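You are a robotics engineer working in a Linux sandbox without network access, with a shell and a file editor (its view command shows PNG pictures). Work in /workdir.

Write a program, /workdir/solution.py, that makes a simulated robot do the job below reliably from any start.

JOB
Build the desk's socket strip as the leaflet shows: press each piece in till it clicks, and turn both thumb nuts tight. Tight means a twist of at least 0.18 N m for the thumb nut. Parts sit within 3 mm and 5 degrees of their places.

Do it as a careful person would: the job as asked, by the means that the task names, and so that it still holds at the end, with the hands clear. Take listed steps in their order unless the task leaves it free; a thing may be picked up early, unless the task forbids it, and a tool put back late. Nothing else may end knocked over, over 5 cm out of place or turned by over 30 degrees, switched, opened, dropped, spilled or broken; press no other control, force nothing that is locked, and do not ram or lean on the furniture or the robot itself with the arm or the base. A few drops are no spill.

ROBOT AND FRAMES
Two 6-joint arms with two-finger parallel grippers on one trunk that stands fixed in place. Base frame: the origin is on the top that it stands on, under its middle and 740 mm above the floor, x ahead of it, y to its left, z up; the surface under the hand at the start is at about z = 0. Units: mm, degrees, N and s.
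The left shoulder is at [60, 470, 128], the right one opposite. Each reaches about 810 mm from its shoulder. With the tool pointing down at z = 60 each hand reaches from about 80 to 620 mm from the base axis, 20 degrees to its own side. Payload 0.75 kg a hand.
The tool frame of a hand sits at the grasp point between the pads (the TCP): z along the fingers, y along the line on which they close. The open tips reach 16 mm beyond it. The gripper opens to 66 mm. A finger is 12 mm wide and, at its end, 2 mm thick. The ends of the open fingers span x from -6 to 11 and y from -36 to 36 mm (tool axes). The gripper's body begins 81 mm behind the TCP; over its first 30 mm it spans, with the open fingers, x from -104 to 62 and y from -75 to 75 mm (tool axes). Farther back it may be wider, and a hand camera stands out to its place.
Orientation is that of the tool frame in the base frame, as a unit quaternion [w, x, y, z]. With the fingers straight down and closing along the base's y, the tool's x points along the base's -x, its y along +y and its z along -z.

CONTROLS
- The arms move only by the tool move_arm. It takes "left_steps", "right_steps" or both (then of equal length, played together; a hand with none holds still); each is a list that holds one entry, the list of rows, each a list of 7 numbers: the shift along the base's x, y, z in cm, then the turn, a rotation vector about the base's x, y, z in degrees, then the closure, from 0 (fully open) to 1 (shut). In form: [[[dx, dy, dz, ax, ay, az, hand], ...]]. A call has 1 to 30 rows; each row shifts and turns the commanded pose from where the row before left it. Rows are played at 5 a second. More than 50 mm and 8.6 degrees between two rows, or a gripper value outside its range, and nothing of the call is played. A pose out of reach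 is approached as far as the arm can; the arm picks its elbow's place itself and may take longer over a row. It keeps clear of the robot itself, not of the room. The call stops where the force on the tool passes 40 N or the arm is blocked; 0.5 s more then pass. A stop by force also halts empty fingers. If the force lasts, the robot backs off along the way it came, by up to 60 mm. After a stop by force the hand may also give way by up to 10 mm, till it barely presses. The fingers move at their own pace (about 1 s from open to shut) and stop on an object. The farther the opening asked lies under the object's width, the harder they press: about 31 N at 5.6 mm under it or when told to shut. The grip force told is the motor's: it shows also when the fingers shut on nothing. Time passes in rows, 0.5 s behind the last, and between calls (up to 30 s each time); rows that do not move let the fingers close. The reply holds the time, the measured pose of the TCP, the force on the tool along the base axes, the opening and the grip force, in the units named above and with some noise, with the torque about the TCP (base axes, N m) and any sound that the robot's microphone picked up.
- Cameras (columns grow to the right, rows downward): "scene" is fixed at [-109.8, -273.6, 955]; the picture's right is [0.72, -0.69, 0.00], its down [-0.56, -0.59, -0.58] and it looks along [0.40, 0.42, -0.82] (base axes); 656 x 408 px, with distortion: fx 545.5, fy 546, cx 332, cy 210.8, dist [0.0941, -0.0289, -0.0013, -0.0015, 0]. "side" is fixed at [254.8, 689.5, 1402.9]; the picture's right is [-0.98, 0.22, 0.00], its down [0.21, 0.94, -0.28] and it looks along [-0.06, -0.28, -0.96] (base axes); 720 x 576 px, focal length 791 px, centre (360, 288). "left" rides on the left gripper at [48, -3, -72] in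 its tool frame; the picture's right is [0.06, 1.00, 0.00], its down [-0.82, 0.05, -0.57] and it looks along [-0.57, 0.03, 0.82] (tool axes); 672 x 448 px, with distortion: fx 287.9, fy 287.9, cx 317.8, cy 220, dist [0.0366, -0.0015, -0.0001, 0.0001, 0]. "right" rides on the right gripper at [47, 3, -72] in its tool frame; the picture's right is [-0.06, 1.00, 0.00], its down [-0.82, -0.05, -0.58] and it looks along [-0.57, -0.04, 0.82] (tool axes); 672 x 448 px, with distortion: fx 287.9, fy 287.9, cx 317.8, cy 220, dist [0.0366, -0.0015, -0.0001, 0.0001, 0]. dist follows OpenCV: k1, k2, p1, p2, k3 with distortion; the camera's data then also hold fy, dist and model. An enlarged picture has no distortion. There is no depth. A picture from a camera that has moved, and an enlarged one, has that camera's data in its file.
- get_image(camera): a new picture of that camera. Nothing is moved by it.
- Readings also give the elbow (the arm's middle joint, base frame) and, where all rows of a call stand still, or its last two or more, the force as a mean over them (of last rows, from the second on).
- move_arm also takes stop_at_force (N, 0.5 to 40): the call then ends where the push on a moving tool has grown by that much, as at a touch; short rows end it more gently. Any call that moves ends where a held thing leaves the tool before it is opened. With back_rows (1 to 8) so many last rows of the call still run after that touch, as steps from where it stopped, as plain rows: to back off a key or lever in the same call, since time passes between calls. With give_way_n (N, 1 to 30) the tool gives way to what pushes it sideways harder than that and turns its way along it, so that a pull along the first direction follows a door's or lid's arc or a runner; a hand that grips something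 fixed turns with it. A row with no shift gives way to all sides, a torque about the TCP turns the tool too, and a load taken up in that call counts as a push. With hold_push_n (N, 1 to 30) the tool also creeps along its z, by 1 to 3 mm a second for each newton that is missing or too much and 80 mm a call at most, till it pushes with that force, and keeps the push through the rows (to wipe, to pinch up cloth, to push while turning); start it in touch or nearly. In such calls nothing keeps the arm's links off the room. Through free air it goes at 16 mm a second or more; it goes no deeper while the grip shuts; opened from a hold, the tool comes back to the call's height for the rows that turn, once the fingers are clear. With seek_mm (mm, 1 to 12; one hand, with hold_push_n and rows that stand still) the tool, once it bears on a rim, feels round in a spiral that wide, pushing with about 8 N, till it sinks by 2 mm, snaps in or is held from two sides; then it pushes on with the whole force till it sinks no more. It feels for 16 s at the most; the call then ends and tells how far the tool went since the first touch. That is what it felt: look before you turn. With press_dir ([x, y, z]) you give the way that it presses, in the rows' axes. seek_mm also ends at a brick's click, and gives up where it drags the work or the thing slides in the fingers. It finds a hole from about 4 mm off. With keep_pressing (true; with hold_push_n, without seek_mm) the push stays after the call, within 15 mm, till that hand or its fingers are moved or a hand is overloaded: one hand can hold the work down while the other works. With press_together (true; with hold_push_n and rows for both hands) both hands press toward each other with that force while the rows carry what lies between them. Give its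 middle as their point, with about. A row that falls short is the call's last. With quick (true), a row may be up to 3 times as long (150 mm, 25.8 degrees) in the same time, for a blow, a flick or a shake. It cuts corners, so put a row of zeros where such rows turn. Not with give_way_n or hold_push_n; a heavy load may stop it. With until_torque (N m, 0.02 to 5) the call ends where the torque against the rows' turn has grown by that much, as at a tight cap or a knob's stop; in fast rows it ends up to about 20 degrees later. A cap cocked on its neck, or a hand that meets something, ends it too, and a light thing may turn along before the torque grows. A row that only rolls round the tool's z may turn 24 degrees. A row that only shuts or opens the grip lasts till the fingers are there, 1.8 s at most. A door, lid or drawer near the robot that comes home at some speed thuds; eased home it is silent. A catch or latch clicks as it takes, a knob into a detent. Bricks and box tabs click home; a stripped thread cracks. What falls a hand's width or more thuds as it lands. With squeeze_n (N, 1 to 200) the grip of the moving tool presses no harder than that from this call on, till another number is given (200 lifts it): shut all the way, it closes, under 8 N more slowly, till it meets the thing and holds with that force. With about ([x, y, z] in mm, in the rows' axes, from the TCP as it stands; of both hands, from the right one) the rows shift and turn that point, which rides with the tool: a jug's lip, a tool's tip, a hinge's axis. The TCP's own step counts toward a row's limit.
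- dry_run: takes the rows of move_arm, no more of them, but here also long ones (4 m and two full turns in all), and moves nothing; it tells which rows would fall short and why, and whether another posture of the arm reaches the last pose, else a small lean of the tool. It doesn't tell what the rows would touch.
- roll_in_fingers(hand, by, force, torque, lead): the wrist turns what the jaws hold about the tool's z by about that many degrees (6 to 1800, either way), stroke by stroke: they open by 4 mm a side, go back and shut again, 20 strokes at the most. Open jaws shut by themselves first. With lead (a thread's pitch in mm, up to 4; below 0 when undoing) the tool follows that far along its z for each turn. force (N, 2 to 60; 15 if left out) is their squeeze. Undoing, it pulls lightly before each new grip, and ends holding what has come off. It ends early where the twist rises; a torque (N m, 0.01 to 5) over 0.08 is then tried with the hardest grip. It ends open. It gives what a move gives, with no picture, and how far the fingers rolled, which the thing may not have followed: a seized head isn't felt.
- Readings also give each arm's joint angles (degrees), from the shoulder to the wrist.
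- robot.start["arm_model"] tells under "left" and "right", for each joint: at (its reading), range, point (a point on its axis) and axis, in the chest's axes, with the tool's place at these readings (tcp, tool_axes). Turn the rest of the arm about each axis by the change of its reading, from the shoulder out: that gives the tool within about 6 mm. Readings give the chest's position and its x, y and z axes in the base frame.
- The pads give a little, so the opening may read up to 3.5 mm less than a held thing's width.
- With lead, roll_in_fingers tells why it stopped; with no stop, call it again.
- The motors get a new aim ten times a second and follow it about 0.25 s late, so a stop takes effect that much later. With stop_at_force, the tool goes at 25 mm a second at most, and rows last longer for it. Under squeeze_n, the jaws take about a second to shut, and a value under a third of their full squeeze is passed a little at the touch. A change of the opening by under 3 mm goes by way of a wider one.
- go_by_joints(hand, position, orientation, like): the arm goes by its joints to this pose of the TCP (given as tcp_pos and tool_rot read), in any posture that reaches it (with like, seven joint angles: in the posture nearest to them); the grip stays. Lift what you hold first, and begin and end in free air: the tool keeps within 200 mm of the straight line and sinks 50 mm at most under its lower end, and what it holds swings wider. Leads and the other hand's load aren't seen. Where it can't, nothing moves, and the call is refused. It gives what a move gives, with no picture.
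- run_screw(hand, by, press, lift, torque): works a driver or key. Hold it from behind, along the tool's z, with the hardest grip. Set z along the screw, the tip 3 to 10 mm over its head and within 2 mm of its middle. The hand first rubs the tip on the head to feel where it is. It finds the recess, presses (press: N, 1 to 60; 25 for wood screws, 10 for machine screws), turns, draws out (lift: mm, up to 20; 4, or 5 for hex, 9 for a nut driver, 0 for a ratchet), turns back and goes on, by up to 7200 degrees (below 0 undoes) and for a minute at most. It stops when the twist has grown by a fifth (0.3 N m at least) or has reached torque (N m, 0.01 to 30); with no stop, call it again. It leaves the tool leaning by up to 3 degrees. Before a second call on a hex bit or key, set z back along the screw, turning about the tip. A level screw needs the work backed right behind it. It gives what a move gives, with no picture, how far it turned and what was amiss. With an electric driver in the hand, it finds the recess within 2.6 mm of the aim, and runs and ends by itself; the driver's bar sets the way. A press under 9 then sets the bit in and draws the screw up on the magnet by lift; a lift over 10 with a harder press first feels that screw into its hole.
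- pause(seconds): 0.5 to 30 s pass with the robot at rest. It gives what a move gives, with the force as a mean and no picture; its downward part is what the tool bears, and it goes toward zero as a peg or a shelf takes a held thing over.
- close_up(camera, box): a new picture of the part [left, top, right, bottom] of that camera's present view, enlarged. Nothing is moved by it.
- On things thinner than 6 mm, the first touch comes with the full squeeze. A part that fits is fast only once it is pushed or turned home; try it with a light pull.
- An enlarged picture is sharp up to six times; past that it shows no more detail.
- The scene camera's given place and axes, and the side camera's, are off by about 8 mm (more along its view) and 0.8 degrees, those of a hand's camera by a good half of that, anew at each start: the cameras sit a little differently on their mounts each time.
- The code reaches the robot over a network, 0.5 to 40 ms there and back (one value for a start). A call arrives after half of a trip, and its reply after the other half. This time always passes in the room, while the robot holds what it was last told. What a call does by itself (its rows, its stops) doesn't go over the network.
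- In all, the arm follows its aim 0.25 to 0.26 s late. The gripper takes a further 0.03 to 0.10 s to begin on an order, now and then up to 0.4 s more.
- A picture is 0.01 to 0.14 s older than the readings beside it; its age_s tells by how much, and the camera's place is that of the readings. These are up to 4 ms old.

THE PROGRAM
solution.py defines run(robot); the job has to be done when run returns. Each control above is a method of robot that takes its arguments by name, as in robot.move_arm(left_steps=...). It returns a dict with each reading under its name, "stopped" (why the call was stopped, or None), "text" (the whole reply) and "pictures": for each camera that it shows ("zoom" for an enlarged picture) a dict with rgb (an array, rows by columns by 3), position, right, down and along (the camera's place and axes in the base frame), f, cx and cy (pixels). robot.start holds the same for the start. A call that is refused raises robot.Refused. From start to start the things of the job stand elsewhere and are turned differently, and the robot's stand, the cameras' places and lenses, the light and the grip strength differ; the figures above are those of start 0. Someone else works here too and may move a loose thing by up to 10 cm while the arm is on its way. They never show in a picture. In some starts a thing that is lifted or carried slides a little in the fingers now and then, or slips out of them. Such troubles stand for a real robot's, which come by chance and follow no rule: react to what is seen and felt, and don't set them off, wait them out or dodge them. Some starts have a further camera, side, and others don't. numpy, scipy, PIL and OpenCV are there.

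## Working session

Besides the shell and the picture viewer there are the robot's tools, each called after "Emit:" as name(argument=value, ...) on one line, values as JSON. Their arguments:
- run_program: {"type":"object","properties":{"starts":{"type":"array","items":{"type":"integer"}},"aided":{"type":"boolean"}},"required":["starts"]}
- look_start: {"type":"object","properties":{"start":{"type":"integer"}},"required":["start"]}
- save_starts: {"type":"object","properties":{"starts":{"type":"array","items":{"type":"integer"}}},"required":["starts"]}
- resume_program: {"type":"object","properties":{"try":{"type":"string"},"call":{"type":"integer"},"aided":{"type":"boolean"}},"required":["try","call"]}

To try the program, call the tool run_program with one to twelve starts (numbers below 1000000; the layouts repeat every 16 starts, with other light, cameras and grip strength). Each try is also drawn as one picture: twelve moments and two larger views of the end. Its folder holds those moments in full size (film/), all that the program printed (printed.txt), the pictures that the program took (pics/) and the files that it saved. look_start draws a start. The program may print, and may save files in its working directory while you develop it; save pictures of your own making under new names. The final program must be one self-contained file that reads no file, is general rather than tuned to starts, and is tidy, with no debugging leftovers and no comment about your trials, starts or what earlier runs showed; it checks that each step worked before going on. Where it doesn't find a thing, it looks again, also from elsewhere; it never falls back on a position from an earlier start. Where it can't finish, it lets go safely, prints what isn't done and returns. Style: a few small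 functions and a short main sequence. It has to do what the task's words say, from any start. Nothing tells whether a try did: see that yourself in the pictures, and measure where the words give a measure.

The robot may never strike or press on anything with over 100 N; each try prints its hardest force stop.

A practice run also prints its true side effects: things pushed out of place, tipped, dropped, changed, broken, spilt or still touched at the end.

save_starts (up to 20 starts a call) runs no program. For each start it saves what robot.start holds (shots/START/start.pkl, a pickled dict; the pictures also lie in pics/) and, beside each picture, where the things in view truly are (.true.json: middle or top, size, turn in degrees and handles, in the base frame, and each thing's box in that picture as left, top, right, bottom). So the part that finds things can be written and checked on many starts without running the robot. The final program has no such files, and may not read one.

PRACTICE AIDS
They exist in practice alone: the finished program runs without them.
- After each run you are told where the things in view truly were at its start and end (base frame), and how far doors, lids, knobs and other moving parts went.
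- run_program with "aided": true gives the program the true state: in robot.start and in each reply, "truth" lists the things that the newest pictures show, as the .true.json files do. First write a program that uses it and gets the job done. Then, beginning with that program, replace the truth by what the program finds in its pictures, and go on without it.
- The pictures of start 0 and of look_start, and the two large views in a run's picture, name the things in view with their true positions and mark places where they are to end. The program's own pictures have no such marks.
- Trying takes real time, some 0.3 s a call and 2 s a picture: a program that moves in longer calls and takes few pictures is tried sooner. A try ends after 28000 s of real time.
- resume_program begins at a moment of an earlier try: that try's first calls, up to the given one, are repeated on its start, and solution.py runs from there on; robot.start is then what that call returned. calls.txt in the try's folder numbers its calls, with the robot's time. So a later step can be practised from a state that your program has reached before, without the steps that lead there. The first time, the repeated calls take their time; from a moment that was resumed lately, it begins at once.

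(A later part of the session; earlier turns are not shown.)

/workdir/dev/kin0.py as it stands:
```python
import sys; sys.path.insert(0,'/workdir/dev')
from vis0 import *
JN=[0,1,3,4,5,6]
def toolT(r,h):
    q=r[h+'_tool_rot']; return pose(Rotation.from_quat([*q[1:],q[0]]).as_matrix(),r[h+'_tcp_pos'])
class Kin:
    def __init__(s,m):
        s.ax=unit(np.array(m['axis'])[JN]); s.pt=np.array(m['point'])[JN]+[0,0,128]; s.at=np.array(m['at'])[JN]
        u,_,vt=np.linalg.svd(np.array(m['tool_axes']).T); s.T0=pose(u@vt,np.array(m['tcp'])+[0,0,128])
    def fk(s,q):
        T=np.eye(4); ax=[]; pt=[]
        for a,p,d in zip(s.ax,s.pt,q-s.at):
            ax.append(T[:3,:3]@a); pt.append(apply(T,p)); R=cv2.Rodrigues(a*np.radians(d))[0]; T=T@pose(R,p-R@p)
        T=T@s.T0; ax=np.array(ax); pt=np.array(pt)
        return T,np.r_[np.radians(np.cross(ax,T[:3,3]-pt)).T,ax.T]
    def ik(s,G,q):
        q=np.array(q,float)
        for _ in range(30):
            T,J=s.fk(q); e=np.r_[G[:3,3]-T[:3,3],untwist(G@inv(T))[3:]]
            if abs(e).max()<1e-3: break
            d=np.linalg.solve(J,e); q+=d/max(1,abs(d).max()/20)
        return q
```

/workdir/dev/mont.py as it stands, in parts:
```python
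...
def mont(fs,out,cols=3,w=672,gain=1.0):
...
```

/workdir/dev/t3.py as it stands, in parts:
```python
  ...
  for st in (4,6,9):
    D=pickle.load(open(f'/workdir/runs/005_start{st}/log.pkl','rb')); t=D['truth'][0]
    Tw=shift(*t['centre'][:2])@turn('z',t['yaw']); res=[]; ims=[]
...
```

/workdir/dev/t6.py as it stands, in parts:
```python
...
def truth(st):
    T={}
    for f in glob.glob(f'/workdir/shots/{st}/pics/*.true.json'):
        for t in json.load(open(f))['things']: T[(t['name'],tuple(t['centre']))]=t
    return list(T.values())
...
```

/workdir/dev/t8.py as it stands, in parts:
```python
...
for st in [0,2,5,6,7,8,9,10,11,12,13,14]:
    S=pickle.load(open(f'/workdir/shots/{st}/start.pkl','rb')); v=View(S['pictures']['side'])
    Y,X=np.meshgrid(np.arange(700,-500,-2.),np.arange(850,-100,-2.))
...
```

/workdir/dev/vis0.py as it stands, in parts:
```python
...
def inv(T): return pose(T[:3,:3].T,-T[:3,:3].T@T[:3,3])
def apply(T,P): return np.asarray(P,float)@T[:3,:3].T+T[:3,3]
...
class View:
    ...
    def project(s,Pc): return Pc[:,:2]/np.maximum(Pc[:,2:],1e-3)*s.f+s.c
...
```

View /workdir/start0/pics/000_scene.png

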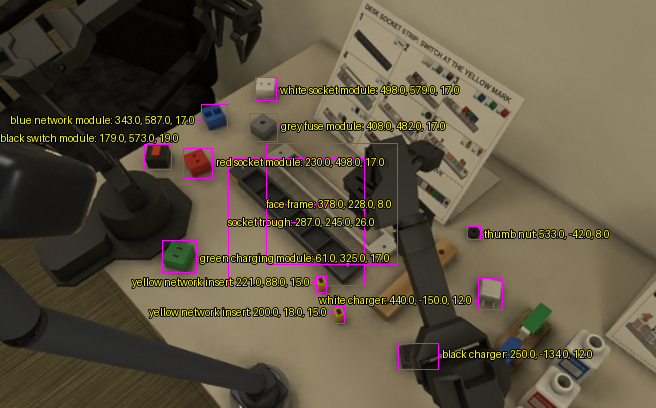

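View /workdir/start0/pics/000_side.png

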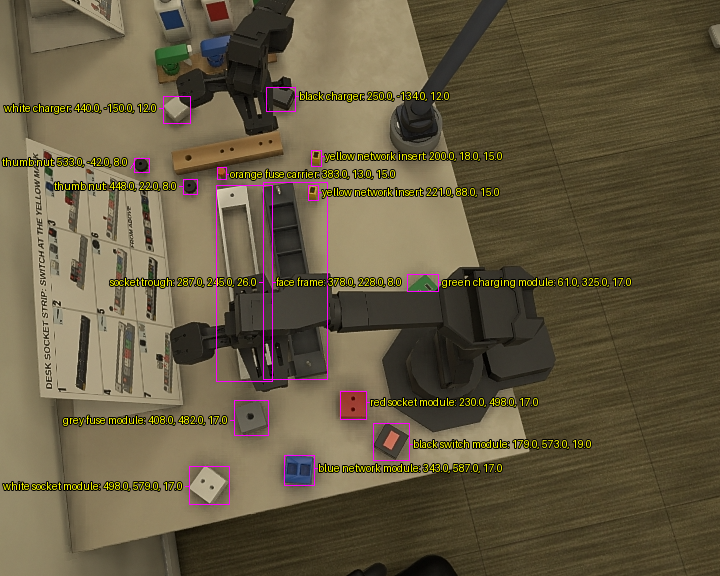

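```bash
cd /workdir && cat dev/mont.py dev/t4.py && python3 -c "
import sys; sys.path.insert(0,'dev')
from t6 import truth
import pickle
for st in [0,4]:
    for t in truth(st): print(st,{k:v for k,v in t.items() if k not in ('box',)})
S=pickle.load(open('shots/4/start.pkl','rb')); print(S['arm_model']); print(S.keys())
"; ls shots/4/pics; ls runs/004_start4 runs/004_start4/pics
```

```text
import sys,cv2,numpy as np,os
def mont(fs,out,cols=3,w=672,gain=1.0):
    ims=[]
    for f in fs:
        im=cv2.imread(f) if isinstance(f,str) else f
        im=cv2.resize(im,(w,int(w*im.shape[0]/im.shape[1])),interpolation=cv2.INTER_AREA if w<im.shape[1] else cv2.INTER_CUBIC)
        if gain!=1: im=(255*(im/255.)**(1/gain)).astype(np.uint8)
        if isinstance(f,str): cv2.putText(im,os.path.basename(f)[:-4],(5,20),0,0.6,(0,255,255),2)
        ims.append(im)
    h=max(i.shape[0] for i in ims)
    ims=[np.pad(i,((0,h-i.shape[0]),(0,0),(0,0))) for i in ims]
    while len(ims)%cols: ims.append(np.zeros_like(ims[0]))
    cv2.imwrite(out,np.vstack([np.hstack(ims[i:i+cols]) for i in range(0,len(ims),cols)]))
if __name__=='__main__':
    mont(sys.argv[5:],sys.argv[1],int(sys.argv[2]),int(sys.argv[3]),float(sys.argv[4]))
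import sys; sys.path.insert(0,'/workdir/dev')
from vis0 import *; import pickle
from scipy.optimize import least_squares
np.set_printoptions(suppress=True,linewidth=200,precision=2)
out=pickle.load(open('/workdir/dev/cal.pkl','rb'))
J=[0,1,3,4,5,6]
def fk(m,q):
    T=shift(0,0,128); ax=[]; pt=[]
    for j in J:
        a=np.array(m['axis'][j]); a=a/np.linalg.norm(a); p=np.array(m['point'][j])
        ax.append(T[:3,:3]@a); pt.append(apply(T,p))
        T=T@shift(*p)@twist(np.r_[0,0,0,a*(q[j]-m['at'][j])])@shift(*-p)
    return T@pose(np.array(m['tool_axes']).T,m['tcp']),np.array(ax),np.array(pt)
def grav(T,ax,pt):
    c=[(pt[1]+pt[2])/2,(pt[2]+pt[3])/2,(pt[3]+pt[4])/2,apply(T,[-10,0,-120])]; ms=[.8,.35,.4,.9]; first=[1,2,3,5]
    return np.array([sum(m*9.81*np.cross((ci-pt[j])/1000,[0,0,-1])@ax[j] for ci,m,f in zip(c,ms,first) if f>=j) for j in range(6)])
for st,(res,model) in out.items():
  for h in ('left','right'):
    R=[r for r in res if r['h']==h and r['sc']>.72]
    if len(R)<4: continue
    for r in R:
        r['fk']=fk(model[h],r['q']); r['g']=grav(*r['fk']); 
        C=np.linalg.inv(r['H'])*4+np.diag([.3,.3,.3,.1,.1,.1])**2*0
        r['C']=C
    print(st,h,len(R),'fk err',np.abs([untwist(inv(r['Tt'])@r['fk'][0]) for r in R]).max(0))
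    def pred(x,r):
        T,ax,pt=r['fk']; d=x[:6]+x[6:12]*r['g']+x[12:18]*np.tanh(r['g']/.1); E=np.eye(4)
        for j in range(6): E=E@shift(*pt[j])@twist(np.r_[0,0,0,ax[j]*d[j]])@shift(*-pt[j])
        return shift(*x[27:30])@E@r['Tcam']@twist(x[18:24])
    for name,sig in [('offs',[3]*6+[1e-3]*12+[4]*3+[.5]*3+[.3]*3+[1e-3]*3),('offs+sag',[3]*6+[.5,.5,.5,2,2,2]+[1e-3]*6+[4]*3+[.5]*3+[.3]*3+[1e-3]*3),('all',[3]*6+[.5,.5,.5,2,2,2]+[.5]*6+[4]*3+[.5]*3+[.3]*3+[5]*3)]:
        sig=np.array(sig)
        def errs(x): 
            o=[]
            for r in R:
                Tw=r['Tw']@twist([x[24],x[25],0,0,0,x[26]]); Tm=Tw@inv(r['Tobj'])
                off=inv(r['Tcam'])@r['Tt']
                o.append((untwist(inv(r['Tobj'])@inv(pred(x,r))@Tw),(Tm@off)[:3,3]-(pred(x,r)@off)[:3,3],untwist(pred(x,r)@inv(Tm))[3:]))
            return o
        def f(x): return np.r_[np.concatenate([np.r_[e[1]/1,e[2]/.4] for e in errs(x)]),x/sig]
        s=least_squares(f,np.zeros(30),loss='soft_l1',x_scale=sig); e=errs(s.x)
        print('  ',name,'pos med',np.median(np.abs([a[1] for a in e]),0)*1.48,'rot',np.median(np.abs([a[2] for a in e]),0)*1.48,'\n       off',s.x[:6],'sag',s.x[6:12],'bl',s.x[12:18],'cam',s.x[18:24],s.x[27:])
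0 {'name': 'socket trough', 'centre': [287.0, 245.0, 26.0], 'size': [370.0, 58.0, 52.0], 'yaw': -91.0, 'tilt': 0, 'foot_top_z': [0.0, 52.0]}
0 {'name': 'face frame', 'centre': [378.0, 228.0, 8.0], 'size': [370.0, 58.0, 16.0], 'yaw': -92.0, 'tilt': 0, 'foot_top_z': [0.0, 16.0]}
0 {'name': 'black switch module', 'centre': [179.0, 573.0, 19.0], 'size': [45.0, 45.0, 38.0], 'yaw': 138.0, 'tilt': 0, 'foot_top_z': [0.0, 38.0]}
0 {'name': 'grey fuse module', 'centre': [408.0, 482.0, 17.0], 'size': [45.0, 45.0, 34.0], 'yaw': -84.0, 'tilt': 0, 'foot_top_z': [0.0, 34.0]}
0 {'name': 'white socket module', 'centre': [498.0, 579.0, 17.0], 'size': [45.0, 45.0, 34.0], 'yaw': -47.0, 'tilt': 0, 'foot_top_z': [0.0, 34.0]}
0 {'name': 'red socket module', 'centre': [230.0, 498.0, 17.0], 'size': [45.0, 45.0, 34.0], 'yaw': 77.0, 'tilt': 0, 'foot_top_z': [0.0, 34.0]}
0 {'name': 'green charging module', 'centre': [61.0, 325.0, 17.0], 'size': [45.0, 45.0, 34.0], 'yaw': -61.0, 'tilt': 0, 'foot_top_z': [0.0, 34.0]}
0 {'name': 'blue network module', 'centre': [343.0, 587.0, 17.0], 'size': [45.0, 45.0, 34.0], 'yaw': -17.0, 'tilt': 0, 'foot_top_z': [0.0, 34.0]}
0 {'name': 'thumb nut', 'centre': [533.0, -42.0, 8.0], 'size': [26.0, 26.0, 16.0], 'yaw': -21.0, 'tilt': 0, 'foot_top_z': [0.0, 16.0]}
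0 {'name': 'yellow network insert', 'centre': [200.0, 18.0, 15.0], 'size': [15.0, 17.0, 30.0], 'yaw': -21.0, 'tilt': 0, 'foot_top_z': [0.0, 30.0]}
0 {'name': 'thumb nut', 'centre': [448.0, 22.0, 8.0], 'size': [26.0, 26.0, 16.0], 'yaw': -4.0, 'tilt': 0, 'foot_top_z': [0.0, 16.0]}
0 {'name': 'yellow network insert', 'centre': [221.0, 88.0, 15.0], 'size': [15.0, 17.0, 30.0], 'yaw': -22.0, 'tilt': 0, 'foot_top_z': [0.0, 30.0]}
0 {'name': 'white charger', 'centre': [440.0, -150.0, 12.0], 'size': [37.0, 24.0, 56.0], 'yaw': 120.0, 'tilt': 90, 'foot_top_z': [0.0, 24.0]}
0 {'name': 'black charger', 'centre': [250.0, -134.0, 12.0], 'size': [37.0, 24.0, 66.0], 'yaw': -126.0, 'tilt': 90, 'foot_top_z': [0.0, 24.0]}
0 {'name': 'orange fuse carrier', 'centre': [383.0, 13.0, 15.0], 'size': [16.0, 16.0, 30.0], 'yaw': 100.0, 'tilt': 0, 'foot_top_z': [0.0, 30.0]}
0 {'name': 'red spray head', 'centre': [251.0, -240.0, 37.0], 'size': [34.0, 74.0, 58.0], 'yaw': -90.0, 'tilt': 0, 'foot_top_z': [8.0, 66.0]}
4 {'name': 'socket trough', 'centre': [230.0, 170.0, 26.0], 'size': [370.0, 58.0, 52.0], 'yaw': -90.0, 'tilt': 0, 'foot_top_z': [0.0, 52.0]}
4 {'name': 'face frame', 'centre': [355.0, 170.0, 8.0], 'size': [370.0, 58.0, 16.0], 'yaw': -90.0, 'tilt': 0, 'foot_top_z': [0.0, 16.0]}
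4 {'name': 'black switch module', 'centre': [276.0, 452.0, 19.0], 'size': [45.0, 45.0, 38.0], 'yaw': -57.0, 'tilt': 0, 'foot_top_z': [0.0, 38.0]}
4 {'name': 'grey fuse module', 'centre': [440.0, 427.0, 17.0], 'size': [45.0, 45.0, 34.0], 'yaw': 73.0, 'tilt': 0, 'foot_top_z': [0.0, 34.0]}
4 {'name': 'white socket module', 'centre': [418.0, 507.0, 17.0], 'size': [45.0, 45.0, 34.0], 'yaw': 155.0, 'tilt': 0, 'foot_top_z': [0.0, 34.0]}
4 {'name': 'red socket module', 'centre': [434.0, 179.0, 17.0], 'size': [45.0, 45.0, 34.0], 'yaw': 45.0, 'tilt': 0, 'foot_top_z': [0.0, 34.0]}
4 {'name': 'green charging module', 'centre': [153.0, 345.0, 17.0], 'size': [45.0, 45.0, 34.0], 'yaw': -112.0, 'tilt': 0, 'foot_top_z': [0.0, 34.0]}
4 {'name': 'blue network module', 'centre': [355.0, 428.0, 17.0], 'size': [45.0, 45.0, 34.0], 'yaw': -121.0, 'tilt': 0, 'foot_top_z': [0.0, 34.0]}
4 {'name': 'thumb nut', 'centre': [294.0, 60.0, 8.0], 'size': [26.0, 26.0, 16.0], 'yaw': 11.0, 'tilt': 0, 'foot_top_z': [0.0, 16.0]}
4 {'name': 'yellow network insert', 'centre': [233.0, -46.0, 15.0], 'size': [15.0, 17.0, 30.0], 'yaw': -35.0, 'tilt': 0, 'foot_top_z': [0.0, 30.0]}
4 {'name': 'thumb nut', 'centre': [362.0, -146.0, 8.0], 'size': [26.0, 26.0, 16.0], 'yaw': 41.0, 'tilt': 0, 'foot_top_z': [0.0, 16.0]}
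4 {'name': 'yellow network insert', 'centre': [147.0, 155.0, 15.0], 'size': [15.0, 17.0, 30.0], 'yaw': -121.0, 'tilt': 0, 'foot_top_z': [0.0, 30.0]}
4 {'name': 'white charger', 'centre': [437.0, 3.0, 12.0], 'size': [37.0, 24.0, 56.0], 'yaw': -34.0, 'tilt': 90, 'foot_top_z': [0.0, 24.0]}
4 {'name': 'black charger', 'centre': [93.0, -50.0, 12.0], 'size': [37.0, 24.0, 66.0], 'yaw': -12.0, 'tilt': 90, 'foot_top_z': [0.0, 24.0]}
4 {'name': 'orange fuse carrier', 'centre': [476.0, -164.0, 15.0], 'size': [16.0, 16.0, 30.0], 'yaw': 43.0, 'tilt': 0, 'foot_top_z': [0.0, 30.0]}
4 {'name': 'blue label bottle', 'centre': [370.0, -378.0, 67.0], 'size': [52.0, 52.0, 133.0], 'yaw': -90.0, 'tilt': 0, 'foot_top_z': [0.0, 133.0]}
{'left': {'at': [35.85, -13.35, 0.0, 84.69, -0.02, 109.07, 35.73], 'range': [[-175.0, 175.0], [-104.0, 70.0], [0.0, 0.0], [2.0, 178.0], [-175.0, 175.0], [-105.0, 126.0], [-175.0, 175.0]], 'point': [[60.0, 470.0, -48.0], [60.0, 470.0, 0.0], [60.0, 470.0, 0.0], [50.8, 476.6, 305.7], [204.4, 365.7, 369.7], [281.2, 310.2, 401.7], [280.6, 310.6, 296.9]], 'axis': [[0.0, 0.0, -1.0], [0.5857, 0.8105, 0.0], [0.0, 0.0, 0.0], [0.5857, 0.8105, 0.0], [-0.7679, 0.5549, -0.32], [0.5856, 0.8106, 0.0003], [0.0056, -0.0044, 1.0]], 'slides': [False, False, False, False, False, False, False], 'tcp': [280.1, 311.1, 201.9], 'tool_axes': [[-1.0, 0.0012, 0.0048], [0.0012, 1.0, 0.0044], [-0.0048, 0.0044, -1.0]]}, 'right': {'at': [0.14, -3.94, 0.0, 99.09, -0.13, 85.4, 0.12], 'range': [[-175.0, 175.0], [-104.0, 70.0], [0.0, 0.0], [2.0, 178.0], [-175.0, 175.0], [-105.0, 126.0], [-175.0, 175.0]], 'point': [[60.0, -470.0, -48.0], [60.0, -470.0, 0.0], [60.0, -470.0, 0.0], [98.8, -469.9, 303.4], [298.0, -469.4, 285.5], [397.6, -469.2, 276.5], [396.6, -469.4, 171.8]], 'axis': [[0.0, 0.0, 1.0], [-0.0024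, 1.0, 0.0], [0.0, 0.0, 0.0], [-0.0024, 1.0, 0.0], [0.996, 0.0024, -0.0897], [-0.0026, 1.0, -0.0022], [-0.0096, -0.0023, -1.0]], 'slides': [False, False, False, False, False, False, False], 'tcp': [395.7, -469.6, 76.8], 'tool_axes': [[-1.0, 0.0003, 0.0088], [0.0002, 1.0, -0.0023], [-0.0088, -0.0023, -1.0]]}}
dict_keys(['stopped', 'text', 't', 'left_tcp_pos', 'left_tool_rot', 'left_contact_force', 'left_wrist_torque', 'left_finger_gap', 'left_finger_force', 'left_joint angles', 'left_elbow', 'right_tcp_pos', 'right_tool_rot', 'right_contact_force', 'right_wrist_torque', 'right_finger_gap', 'right_finger_force', 'right_joint angles', 'right_elbow', 'chest position', 'chest axes', 'pictures', 'arm_model'])
000_left.json
000_left.png
000_left.true.json
000_right.json
000_right.png
000_right.true.json
000_scene.json
000_scene.png
000_scene.true.json
000_side.json
000_side.png
000_side.true.json
runs/004_start4:
black_charger.png
black_switch_module.png
blue_network_module.png
calls.txt
film
film.png
grey_fuse_module.png
log.pkl
orange_fuse_carrier.png
pics
printed.txt
red_socket_module.png
solution.py
thumb_nut.png
white_socket_module.png
yellow_network_insert.png

runs/004_start4/pics:
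000_left.json
000_left.png
000_right.json
000_right.png
000_scene.json
000_scene.png
000_side.json
000_side.png
005_zoom.json
005_zoom.png
010_zoom.json
010_zoom.png
014_zoom.json
014_zoom.png
019_zoom.json
019_zoom.png
024_zoom.json
024_zoom.png
029_zoom.json
029_zoom.png
034_zoom.json
034_zoom.png
039_zoom.json
039_zoom.png
044_zoom.json
044_zoom.png
```

```bash
cd /workdir && rm -f v/a.png && python3 dev/mont.py v/a.png 4 480 1.3 runs/004_start4/{black_charger,black_switch_module,grey_fuse_module,orange_fuse_carrier,thumb_nut,white_socket_module,yellow_network_insert}.png runs/004_start7/white_charger.png runs/004_start13/black_charger.png runs/005_start4/pics/*0_left.png 2>&1 | tail -3; ls runs/005_start4/pics | head -20; ls -la v/a.png; python3 dev/t4.py 2>&1 | grep -A1 -E "offs\+sag|all " | cut -c1-260 | head -40
```

```text
000_left.json
000_left.png
000_right.json
000_right.png
000_scene.json
000_scene.png
000_side.json
000_side.png
003_zoom.json
003_zoom.png
004_zoom.json
004_zoom.png
005_zoom.json
005_zoom.png
009_zoom.json
009_zoom.png
012_zoom.json
012_zoom.png
014_zoom.json
014_zoom.png
-rw-r--r-- 1 agent agent 1590261 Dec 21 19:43 v/a.png
   offs+sag pos med [0.93 0.94 0.91] rot [0.43 0.77 0.12] 
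       off [-0.77 -0.16  2.35  1.86  0.31 -0.02] sag [ 0.    0.   -0.6   0.69  0.89 -0.02] bl [ 0. -0.  0.  0.  0. -0.] cam [ 4.69 -3.02  5.28 -0.02 -0.49 -0.36] [-0.  0.  0.]
   all pos med [0.98 0.99 0.68] rot [0.37 0.81 0.12] 
       off [-0.69  0.58  1.51  1.89  0.35 -0.17] sag [-0.   -0.06 -0.53  0.37  0.39 -0.02] bl [ 0.    0.02  0.04  0.04  0.14 -0.01] cam [ 4.72 -3.43  6.38 -0.02 -0.48 -0.35] [-0.92  2.74  1.07]
--
   offs+sag pos med [0.78 0.64 0.86] rot [0.4  0.69 0.28] 
       off [ 2.34 -0.63  0.91 -4.19 -3.26  1.34] sag [-0.    0.07 -0.    0.43 -0.02 -0.04] bl [-0. -0.  0.  0. -0. -0.] cam [-0.21  0.19 -2.49  0.38 -0.09 -0.02] [-0.  0.  0.]
   all pos med [0.48 0.29 0.88] rot [0.43 0.6  0.24] 
       off [ 1.81 -1.56  1.58 -4.23 -3.72  0.92] sag [ 0.    0.11  0.11  0.42 -0.02 -0.04] bl [ 0.   -0.04  0.04  0.25 -0.02 -0.02] cam [-0.22  0.04 -1.62  0.31 -0.11 -0.04] [-3.68  4.45  0.92]
--
   offs+sag pos med [1.3  1.16 1.07] rot [0.47 0.64 0.15] 
       off [ 0.91  0.59  2.25 -1.64 -0.62  1.88] sag [-0.   -0.03 -0.6   0.5   0.22 -0.03] bl [ 0.  0.  0. -0.  0. -0.] cam [ -0.91  -2.3  -11.     0.07  -0.1   -0.11] [-0.  0. -0.]
   all pos med [1.24 1.03 0.97] rot [0.4  0.59 0.16] 
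       off [ 0.59  1.51  1.52 -1.67 -0.57  1.57] sag [ 0.   -0.08 -0.61  0.49  0.12 -0.03] bl [-0.    0.04  0.04 -0.1   0.1  -0.02] cam [ -0.69  -2.18 -10.84   0.12  -0.13  -0.13] [-4.03  1.25  0.72]
--
   offs+sag pos med [0.43 0.38 0.81] rot [0.24 0.64 0.15] 
       off [-1.38 -0.95  0.77  3.32  0.03  0.88] sag [ 0.    0.09  0.16 -0.24 -0.82 -0.02] bl [ 0. -0.  0. -0. -0. -0.] cam [-1.76  1.29 -0.68  0.19 -0.23 -0.1 ] [-0.  0. -0.]
   all pos med [0.43 0.35 0.81] rot [0.23 0.65 0.16] 
       off [-1.49 -0.97  0.73  3.33  0.1   0.79] sag [-0.    0.09  0.16 -0.21 -0.72 -0.02] bl [ 0.   -0.03  0.02 -0.03 -0.08 -0.01] cam [-1.86  1.45 -0.99  0.22 -0.25 -0.11] [-0.94  0.52 -0.7 ]
--
   offs+sag pos med [0.77 0.6  0.81] rot [0.32 0.54 0.13] 
       off [-1.17  0.73 -0.02  2.22  1.    0.04] sag [-0.   -0.02 -0.05 -0.5   0.03 -0.01] bl [ 0.  0. -0. -0.  0. -0.] cam [ 3.94  2.74  5.97 -0.89 -0.78 -0.46] [ 0.  0. -0.]
   all pos med [0.78 0.55 0.67] rot [0.33 0.54 0.12] 
       off [-0.8   0.28  0.35  2.23  1.25  0.15] sag [-0.    0.01 -0.16 -0.36 -0.39 -0.02] bl [ 0.    0.01  0.01 -0.11  0.02 -0.01] cam [ 3.91  3.55  4.55 -0.85 -0.78 -0.47] [ 2.74  1.09 -3.52]
--
   offs+sag pos med [0.28 0.22 1.  ] rot [0.27 0.17 0.11] 
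       off [-0.8  -1.2   0.12  2.61 -0.54  2.14] sag [ 0.    0.04  0.24  0.65 -0.33  0.01] bl [-0. -0.  0.  0. -0.  0.] cam [ 2.49  2.93  7.85  0.35 -0.09 -0.03] [-0. -0.  0.]
   all pos med [0.37 0.3  1.  ] rot [0.26 0.15 0.11] 
       off [-0.58 -0.22 -0.22  2.63 -0.62  2.29] sag [-0.   -0.01  0.18 -0.03  0.1   0.01] bl [ 0.   -0.01 -0.01  0.04 -0.1   0.01] cam [ 2.34  2.59  8.26  0.39 -0.09 -0.03] [ 0.37 -3.3   2.86]
```

View /workdir/v/a.png

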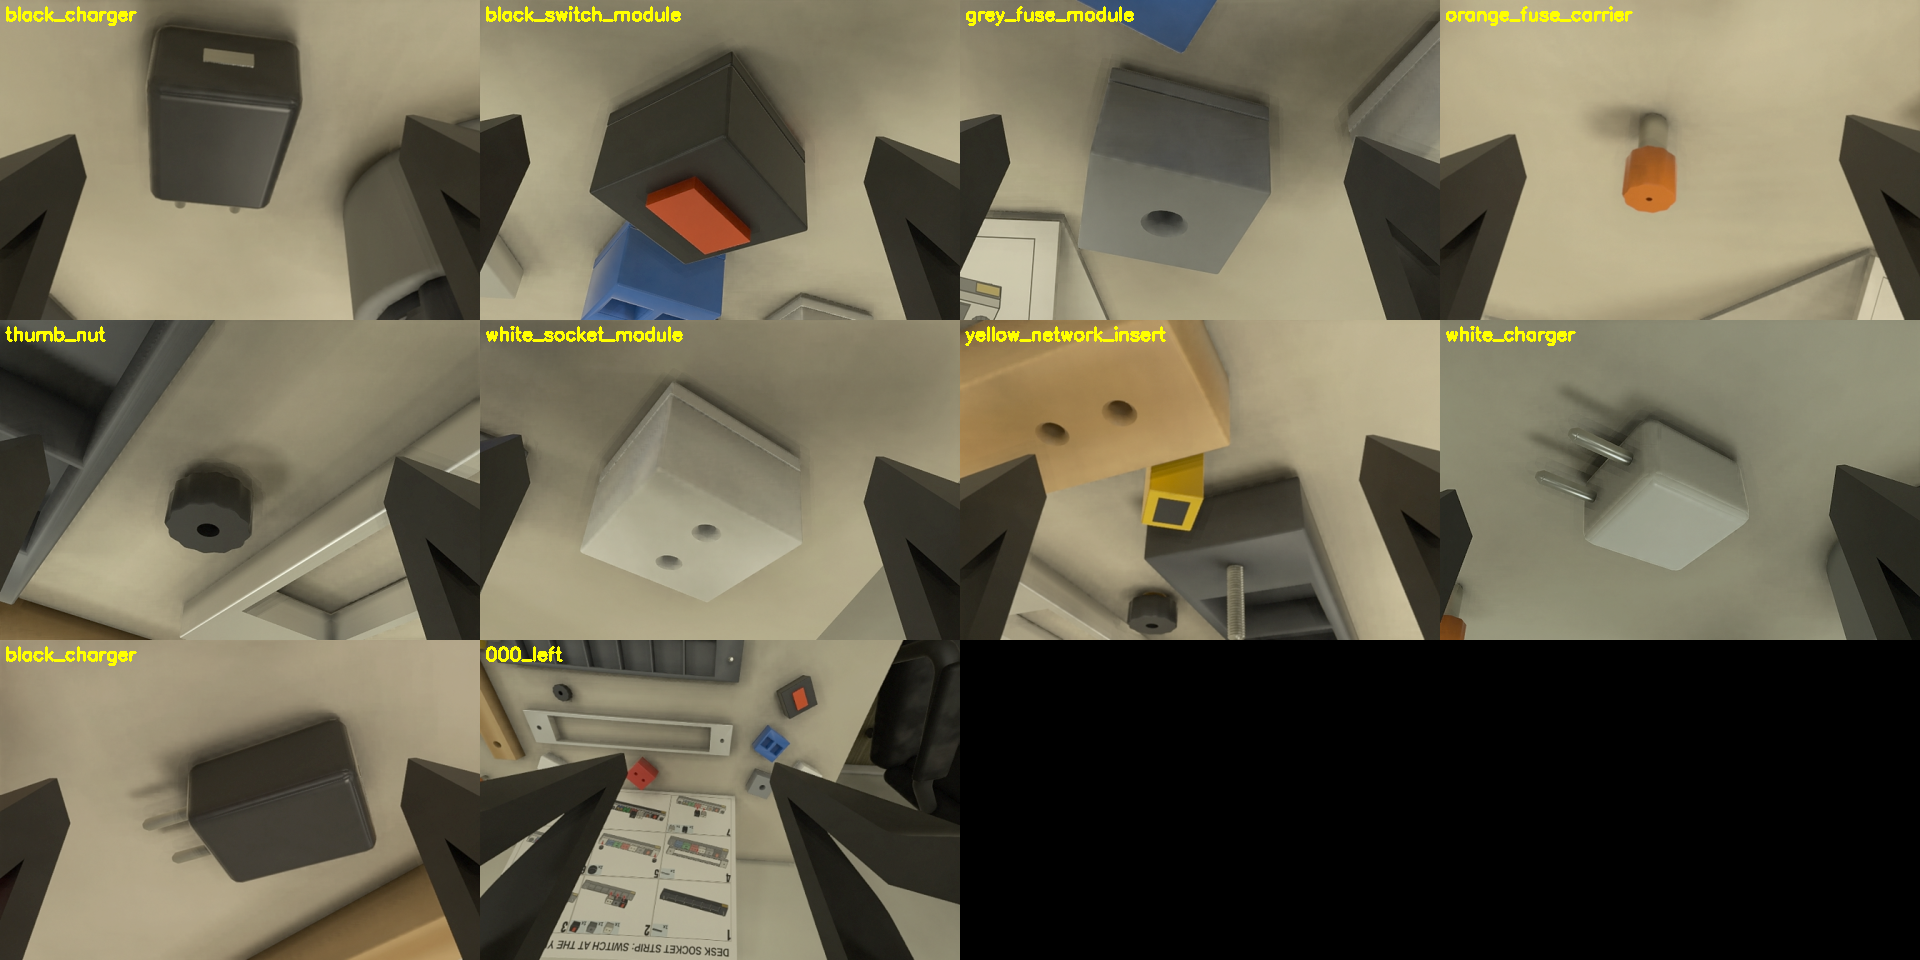

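```bash
cd /workdir && cat > dev/t10.py <<'E'
import sys; sys.path.insert(0,'/workdir/dev')
from kin0 import *; import pickle; from mont import mont
np.set_printoptions(suppress=True,linewidth=200,precision=2)
ims=[]
for st in [0,2,3,4,5,6,7,8,9,10,11,12,13,14]:
    S=pickle.load(open(f'shots/{st}/start.pkl','rb'))
    v=View(S['pictures']['side'])
    X,Y=np.meshgrid(np.arange(780,-40,-2.5),np.arange(680,-520,-2.5),indexing='ij')
    uv=v.project(apply(inv(v.T),np.c_[X.ravel(),Y.ravel(),X.ravel()*0+10])).reshape(*X.shape,2).astype(np.float32)
    im=cv2.remap(v.rgb[:,:,::-1].copy(),uv[...,0],uv[...,1],cv2.INTER_LINEAR); cv2.putText(im,str(st),(5,25),0,.9,(0,255,255),2)
    for x in range(0,800,100):
        for y in range(-500,700,100): cv2.circle(im,(int((680-y)/2.5),int((780-x)/2.5)),2 if x==0 or y==0 else 1,(255,0,255),-1)
    ims.append(im)
    o=[]
    for h in ('left','right'):
        g=S['pictures'][h]['rgb'].astype(np.float32); m=cv2.GaussianBlur(g,(0,0),2); r=g-m
        o.append([round(float(np.median(abs(r[...,1][(m[...,1]>lo)&(m[...,1]<hi)]))*1.48),1) for lo,hi in ((15,45),(45,90),(90,140),(140,220))])
    print(st,o,S['chest position'],S['arm_model']['left']['point'][1],S['left_tcp_pos'],S['right_tcp_pos'])
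mont(ims,'v/a.png',4,480,1.3)
for st in (4,6):
    D=pickle.load(open(f'runs/005_start{st}/log.pkl','rb'))
    print([int(np.median(l[2]['rgb'][-60:-20,10:60])) for l in D['log']]); print([int(l[2]['rgb'].mean()) for l in D['log']])
print({k:v for k,v in D['log'][0][2].items() if k!='rgb'}); print(D['log'][0][1])
E
rm -f v/a.png; python3 dev/t10.py 2>&1 | grep -v Warn
```

```text
  return _methods._mean(a, axis=axis, dtype=dtype,
  ret = ret.dtype.type(ret / rcount)
0 [[1.1, 1.6, 1.1, nan], [1.0, 2.4, 1.2, 1.6]] [0.2, 0.1, 127.9] [60.0, 470.0, 0.0] [328.1, 432.8, 316.2] [289.8, 8.6, 213.7]
2 [[1.0, 3.8, 2.2, 1.0], [0.9, 1.6, 1.4, 1.4]] [0.1, -0.0, 128.0] [60.0, 470.0, 0.0] [315.0, 346.8, 277.0] [396.0, -470.1, 204.5]
3 [[1.0, 5.8, 1.1, 1.4], [1.0, 1.7, 1.0, 1.5]] [-0.1, 0.1, 128.2] [60.0, 470.0, 0.0] [330.7, 427.4, 330.3] [396.1, -471.0, 204.5]
4 [[1.0, 3.9, 1.4, 1.7], [1.0, 6.4, 1.7, 1.1]] [-0.1, 0.0, 127.9] [60.0, 470.0, 0.0] [280.1, 311.1, 329.9] [395.7, -469.7, 205.0]
5 [[0.9, 6.5, 2.1, 1.2], [0.9, 3.9, 1.7, 1.1]] [0.0, 0.0, 128.0] [60.0, 470.0, 0.0] [361.5, 210.6, 216.7] [329.4, -131.1, 216.7]
6 [[1.0, 3.0, 1.2, 1.3], [1.0, 2.5, 1.2, 1.1]] [-0.0, -0.0, 128.0] [60.0, 470.0, 0.0] [317.4, 273.3, 306.7] [288.9, -31.4, 215.4]
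7 [[1.1, 3.4, 1.8, 1.1], [1.0, 2.9, 1.0, 2.1]] [0.2, -0.2, 128.0] [60.0, 470.0, 0.0] [344.0, 493.5, 325.7] [290.0, 6.3, 216.7]
8 [[1.0, 2.4, 1.1, 1.4], [0.9, 2.0, 1.1, 1.4]] [-0.1, -0.2, 128.0] [60.0, 470.0, 0.0] [351.4, 385.6, 315.8] [396.3, -469.2, 204.9]
9 [[0.9, 4.9, 1.5, 1.1], [1.0, 4.2, 1.2, 1.3]] [0.0, -0.1, 128.1] [60.0, 470.0, 0.0] [364.3, 315.8, 277.2] [288.4, -27.5, 215.3]
10 [[1.3, 1.9, 6.0, 1.5], [0.9, 3.1, 1.3, 1.1]] [0.0, -0.0, 128.0] [60.0, 470.0, 0.0] [318.0, 272.2, 256.2] [345.0, -80.3, 215.4]
11 [[0.9, 3.8, 1.3, 1.0], [1.0, 3.3, 1.9, 1.2]] [0.0, -0.1, 127.9] [60.0, 470.0, 0.0] [401.8, 440.0, 260.5] [395.9, -469.9, 205.0]
12 [[1.1, 3.2, 1.7, 1.1], [0.9, 2.1, 1.0, 1.5]] [-0.1, -0.0, 128.0] [60.0, 470.0, 0.0] [296.3, 358.9, 255.7] [395.9, -470.0, 204.5]
13 [[0.9, 5.0, 1.4, 1.2], [0.9, 3.7, 1.6, 1.0]] [0.0, -0.1, 128.1] [60.0, 470.0, 0.0] [319.8, 270.4, 294.0] [285.6, -49.9, 216.1]
14 [[1.0, 3.1, 1.1, 1.1], [1.1, 3.7, 1.1, 1.2]] [-0.1, -0.1, 127.9] [60.0, 470.0, 0.0] [344.0, 342.5, 275.6] [289.3, -14.8, 214.6]
[11, 17, 14, 13, 10, 16, 14, 18, 18, 14, 16, 15, 17, 20, 17, 13, 13, 13, 19, 13, 13, 15, 31, 17, 16, 18, 29, 25, 25, 26, 23, 29, 24, 24, 22]
[70, 87, 76, 77, 70, 78, 80, 73, 81, 76, 76, 62, 78, 78, 73, 64, 81, 68, 80, 69, 79, 76, 76, 79, 77, 76, 87, 88, 92, 108, 93, 99, 92, 86, 93]
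[15, 14, 16, 15, 14, 15, 11, 15, 16, 13, 14, 15, 15, 14, 18, 18, 14, 14, 18, 14, 13, 16, 17, 14, 18, 17, 99, 118, 110, 102, 92, 106, 34, 115, 83]
[65, 62, 69, 59, 66, 63, 57, 63, 70, 59, 63, 67, 62, 59, 68, 66, 62, 67, 71, 65, 58, 61, 67, 64, 64, 65, 64, 53, 63, 71, 65, 69, 71, 69, 70]
{'position': array([349.8, 194.3, 240.2]), 'right': array([ 0.85, -0.53, -0.02]), 'down': array([-0.42, -0.7 ,  0.58]), 'along': array([-0.32, -0.48, -0.81]), 'f': 293.9, 'cx': 324.9, 'cy': 220.0, 'age_s': 0.041}
{'stopped': None, 't': 12.2, 'left_tcp_pos': [323.7, 154.4, 168.6], 'left_tool_rot': [-0.007, 0.889, 0.459, -0.009], 'left_contact_force': [0.5, -0.2, 1.2], 'left_mean force': [0.07, -0.09, 0.95], 'left_wrist_torque': [0.02, 0.01, 0.02], 'left_finger_gap': 65.6, 'left_finger_force': 0.0, 'left_joint angles': [49.8, 11.4, 0.0, 86.6, 0.7, 83.0, -75.7], 'left_elbow': [136.0, 377.4, 409.3], 'right_tcp_pos': [300.0, -401.4, 305.6], 'right_tool_rot': [-0.005, 0.001, 1.0, 0.006], 'right_contact_force': [1.5, 0.2, -0.7], 'right_mean force': [1.1, 0.56, 0.08], 'right_wrist_torque': [0.01, -0.07, 0.0], 'right_finger_gap': 65.9, 'right_finger_force': 0.1, 'right_joint angles': [15.3, -18.7, 0.0, 94.4, 0.8, 104.7, 15.5], 'right_elbow': [21.5, -478.9, 430.2], "left joints allow a turn about the tool's z of": [100.0, -250.0], 'chest position': [-0.0, -0.0, 128.0], 'chest axes': [[1.0, 0.0, 0.0], [0.0, 1.0, 0.0], [0.0, 0.0, 1.0]], 'truth': [{'name': 'socket trough', 'centre': [305.0, 130.0, 26.0], 'size': [370.0, 58.0, 52.0], 'yaw': -92.0, 'tilt': 0, 'foot_top_z': [0.0, 52.0]}, {'name': 'face frame', 'centre': [426.0, 106.0, 8.0], 'size': [370.0, 58.0, 16.0], 'yaw': 84.0, 'tilt': 0, 'foot_top_z': [0.0, 16.0]}, {'name': 'black switch module', 'centre': [293.0, 388.0, 19.0], 'size': [45.0, 45.0, 38.0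], 'yaw': -113.0, 'tilt': 0, 'foot_top_z': [0.0, 38.0]}, {'name': 'grey fuse module', 'centre': [539.0, 416.0, 17.0], 'size': [45.0, 45.0, 34.0], 'yaw': -159.0, 'tilt': 0, 'foot_top_z': [0.0, 34.0]}, {'name': 'white socket module', 'centre': [407.0, 388.0, 17.0], 'size': [45.0, 45.0, 34.0], 'yaw': 110.0, 'tilt': 0, 'foot_top_z': [0.0, 34.0]}, {'name': 'red socket module', 'centre': [213.0, 98.0, 17.0], 'size': [45.0, 45.0, 34.0], 'yaw': 53.0, 'tilt': 0, 'foot_top_z': [0.0, 34.0]}, {'name': 'green charging module', 'centre': [140.0, 301.0, 17.0], 'size': [45.0, 45.0, 34.0], 'yaw': -103.0, 'tilt': 0, 'foot_top_z': [0.0, 34.0]}, {'name': 'blue network module', 'centre': [163.0, 180.0, 17.0], 'size': [45.0, 45.0, 34.0], 'yaw': 116.0, 'tilt': 0, 'foot_top_z': [0.0, 34.0]}, {'name': 'thumb nut', 'centre': [360.0, -196.0, 8.0], 'size': [26.0, 26.0, 16.0], 'yaw': -132.0, 'tilt': 0, 'foot_top_z': [0.0, 16.0]}, {'name': 'yellow network insert', 'centre': [476.0, -222.0, 15.0], 'size': [15.0, 17.0, 30.0], 'yaw': 22.0, 'tilt': 0, 'foot_top_z': [0.0, 30.0]}, {'name': 'thumb nut', 'centre': [431.0, -198.0, 8.0], 'size': [26.0, 26.0, 16.0], 'yaw': -169.0, 'tilt': 0, 'foot_top_z': [0.0, 16.0]}, {'name': 'yellow network insert', 'centre': [485.0, -293.0, 15.0], 'size': [15.0, 17.0, 30.0], 'yaw': 100.0, 'tilt': 0, 'foot_top_z': [0.0, 30.0]}, {'name': 'white charger', 'centre': [58.0, -84.0, 12.0], 'size': [37.0, 24.0, 56.0], 'yaw': -177.0, 'tilt': 90, 'foot_top_z': [0.0, 24.0]}, {'name': 'black charger', 'centre': [248.0, -195.0, 12.0], 'size': [37.0, 24.0, 66.0], 'yaw': 157.0, 'tilt': 90, 'foot_top_z': [0.0, 24.0]}, {'name': 'orange fuse carrier', 'centre': [189.0, -124.0, 15.0], 'size': [16.0, 16.0, 30.0], 'yaw': 175.0, 'tilt': 0, 'foot_top_z': [0.0, 30.0]}, {'name': 'red label bottle',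 'centre': [330.0, -428.0, 67.0], 'size': [52.0, 52.0, 133.0], 'yaw': -90.0, 'tilt': 0, 'foot_top_z': [0.0, 133.0]}], 'pictures': {}}
```

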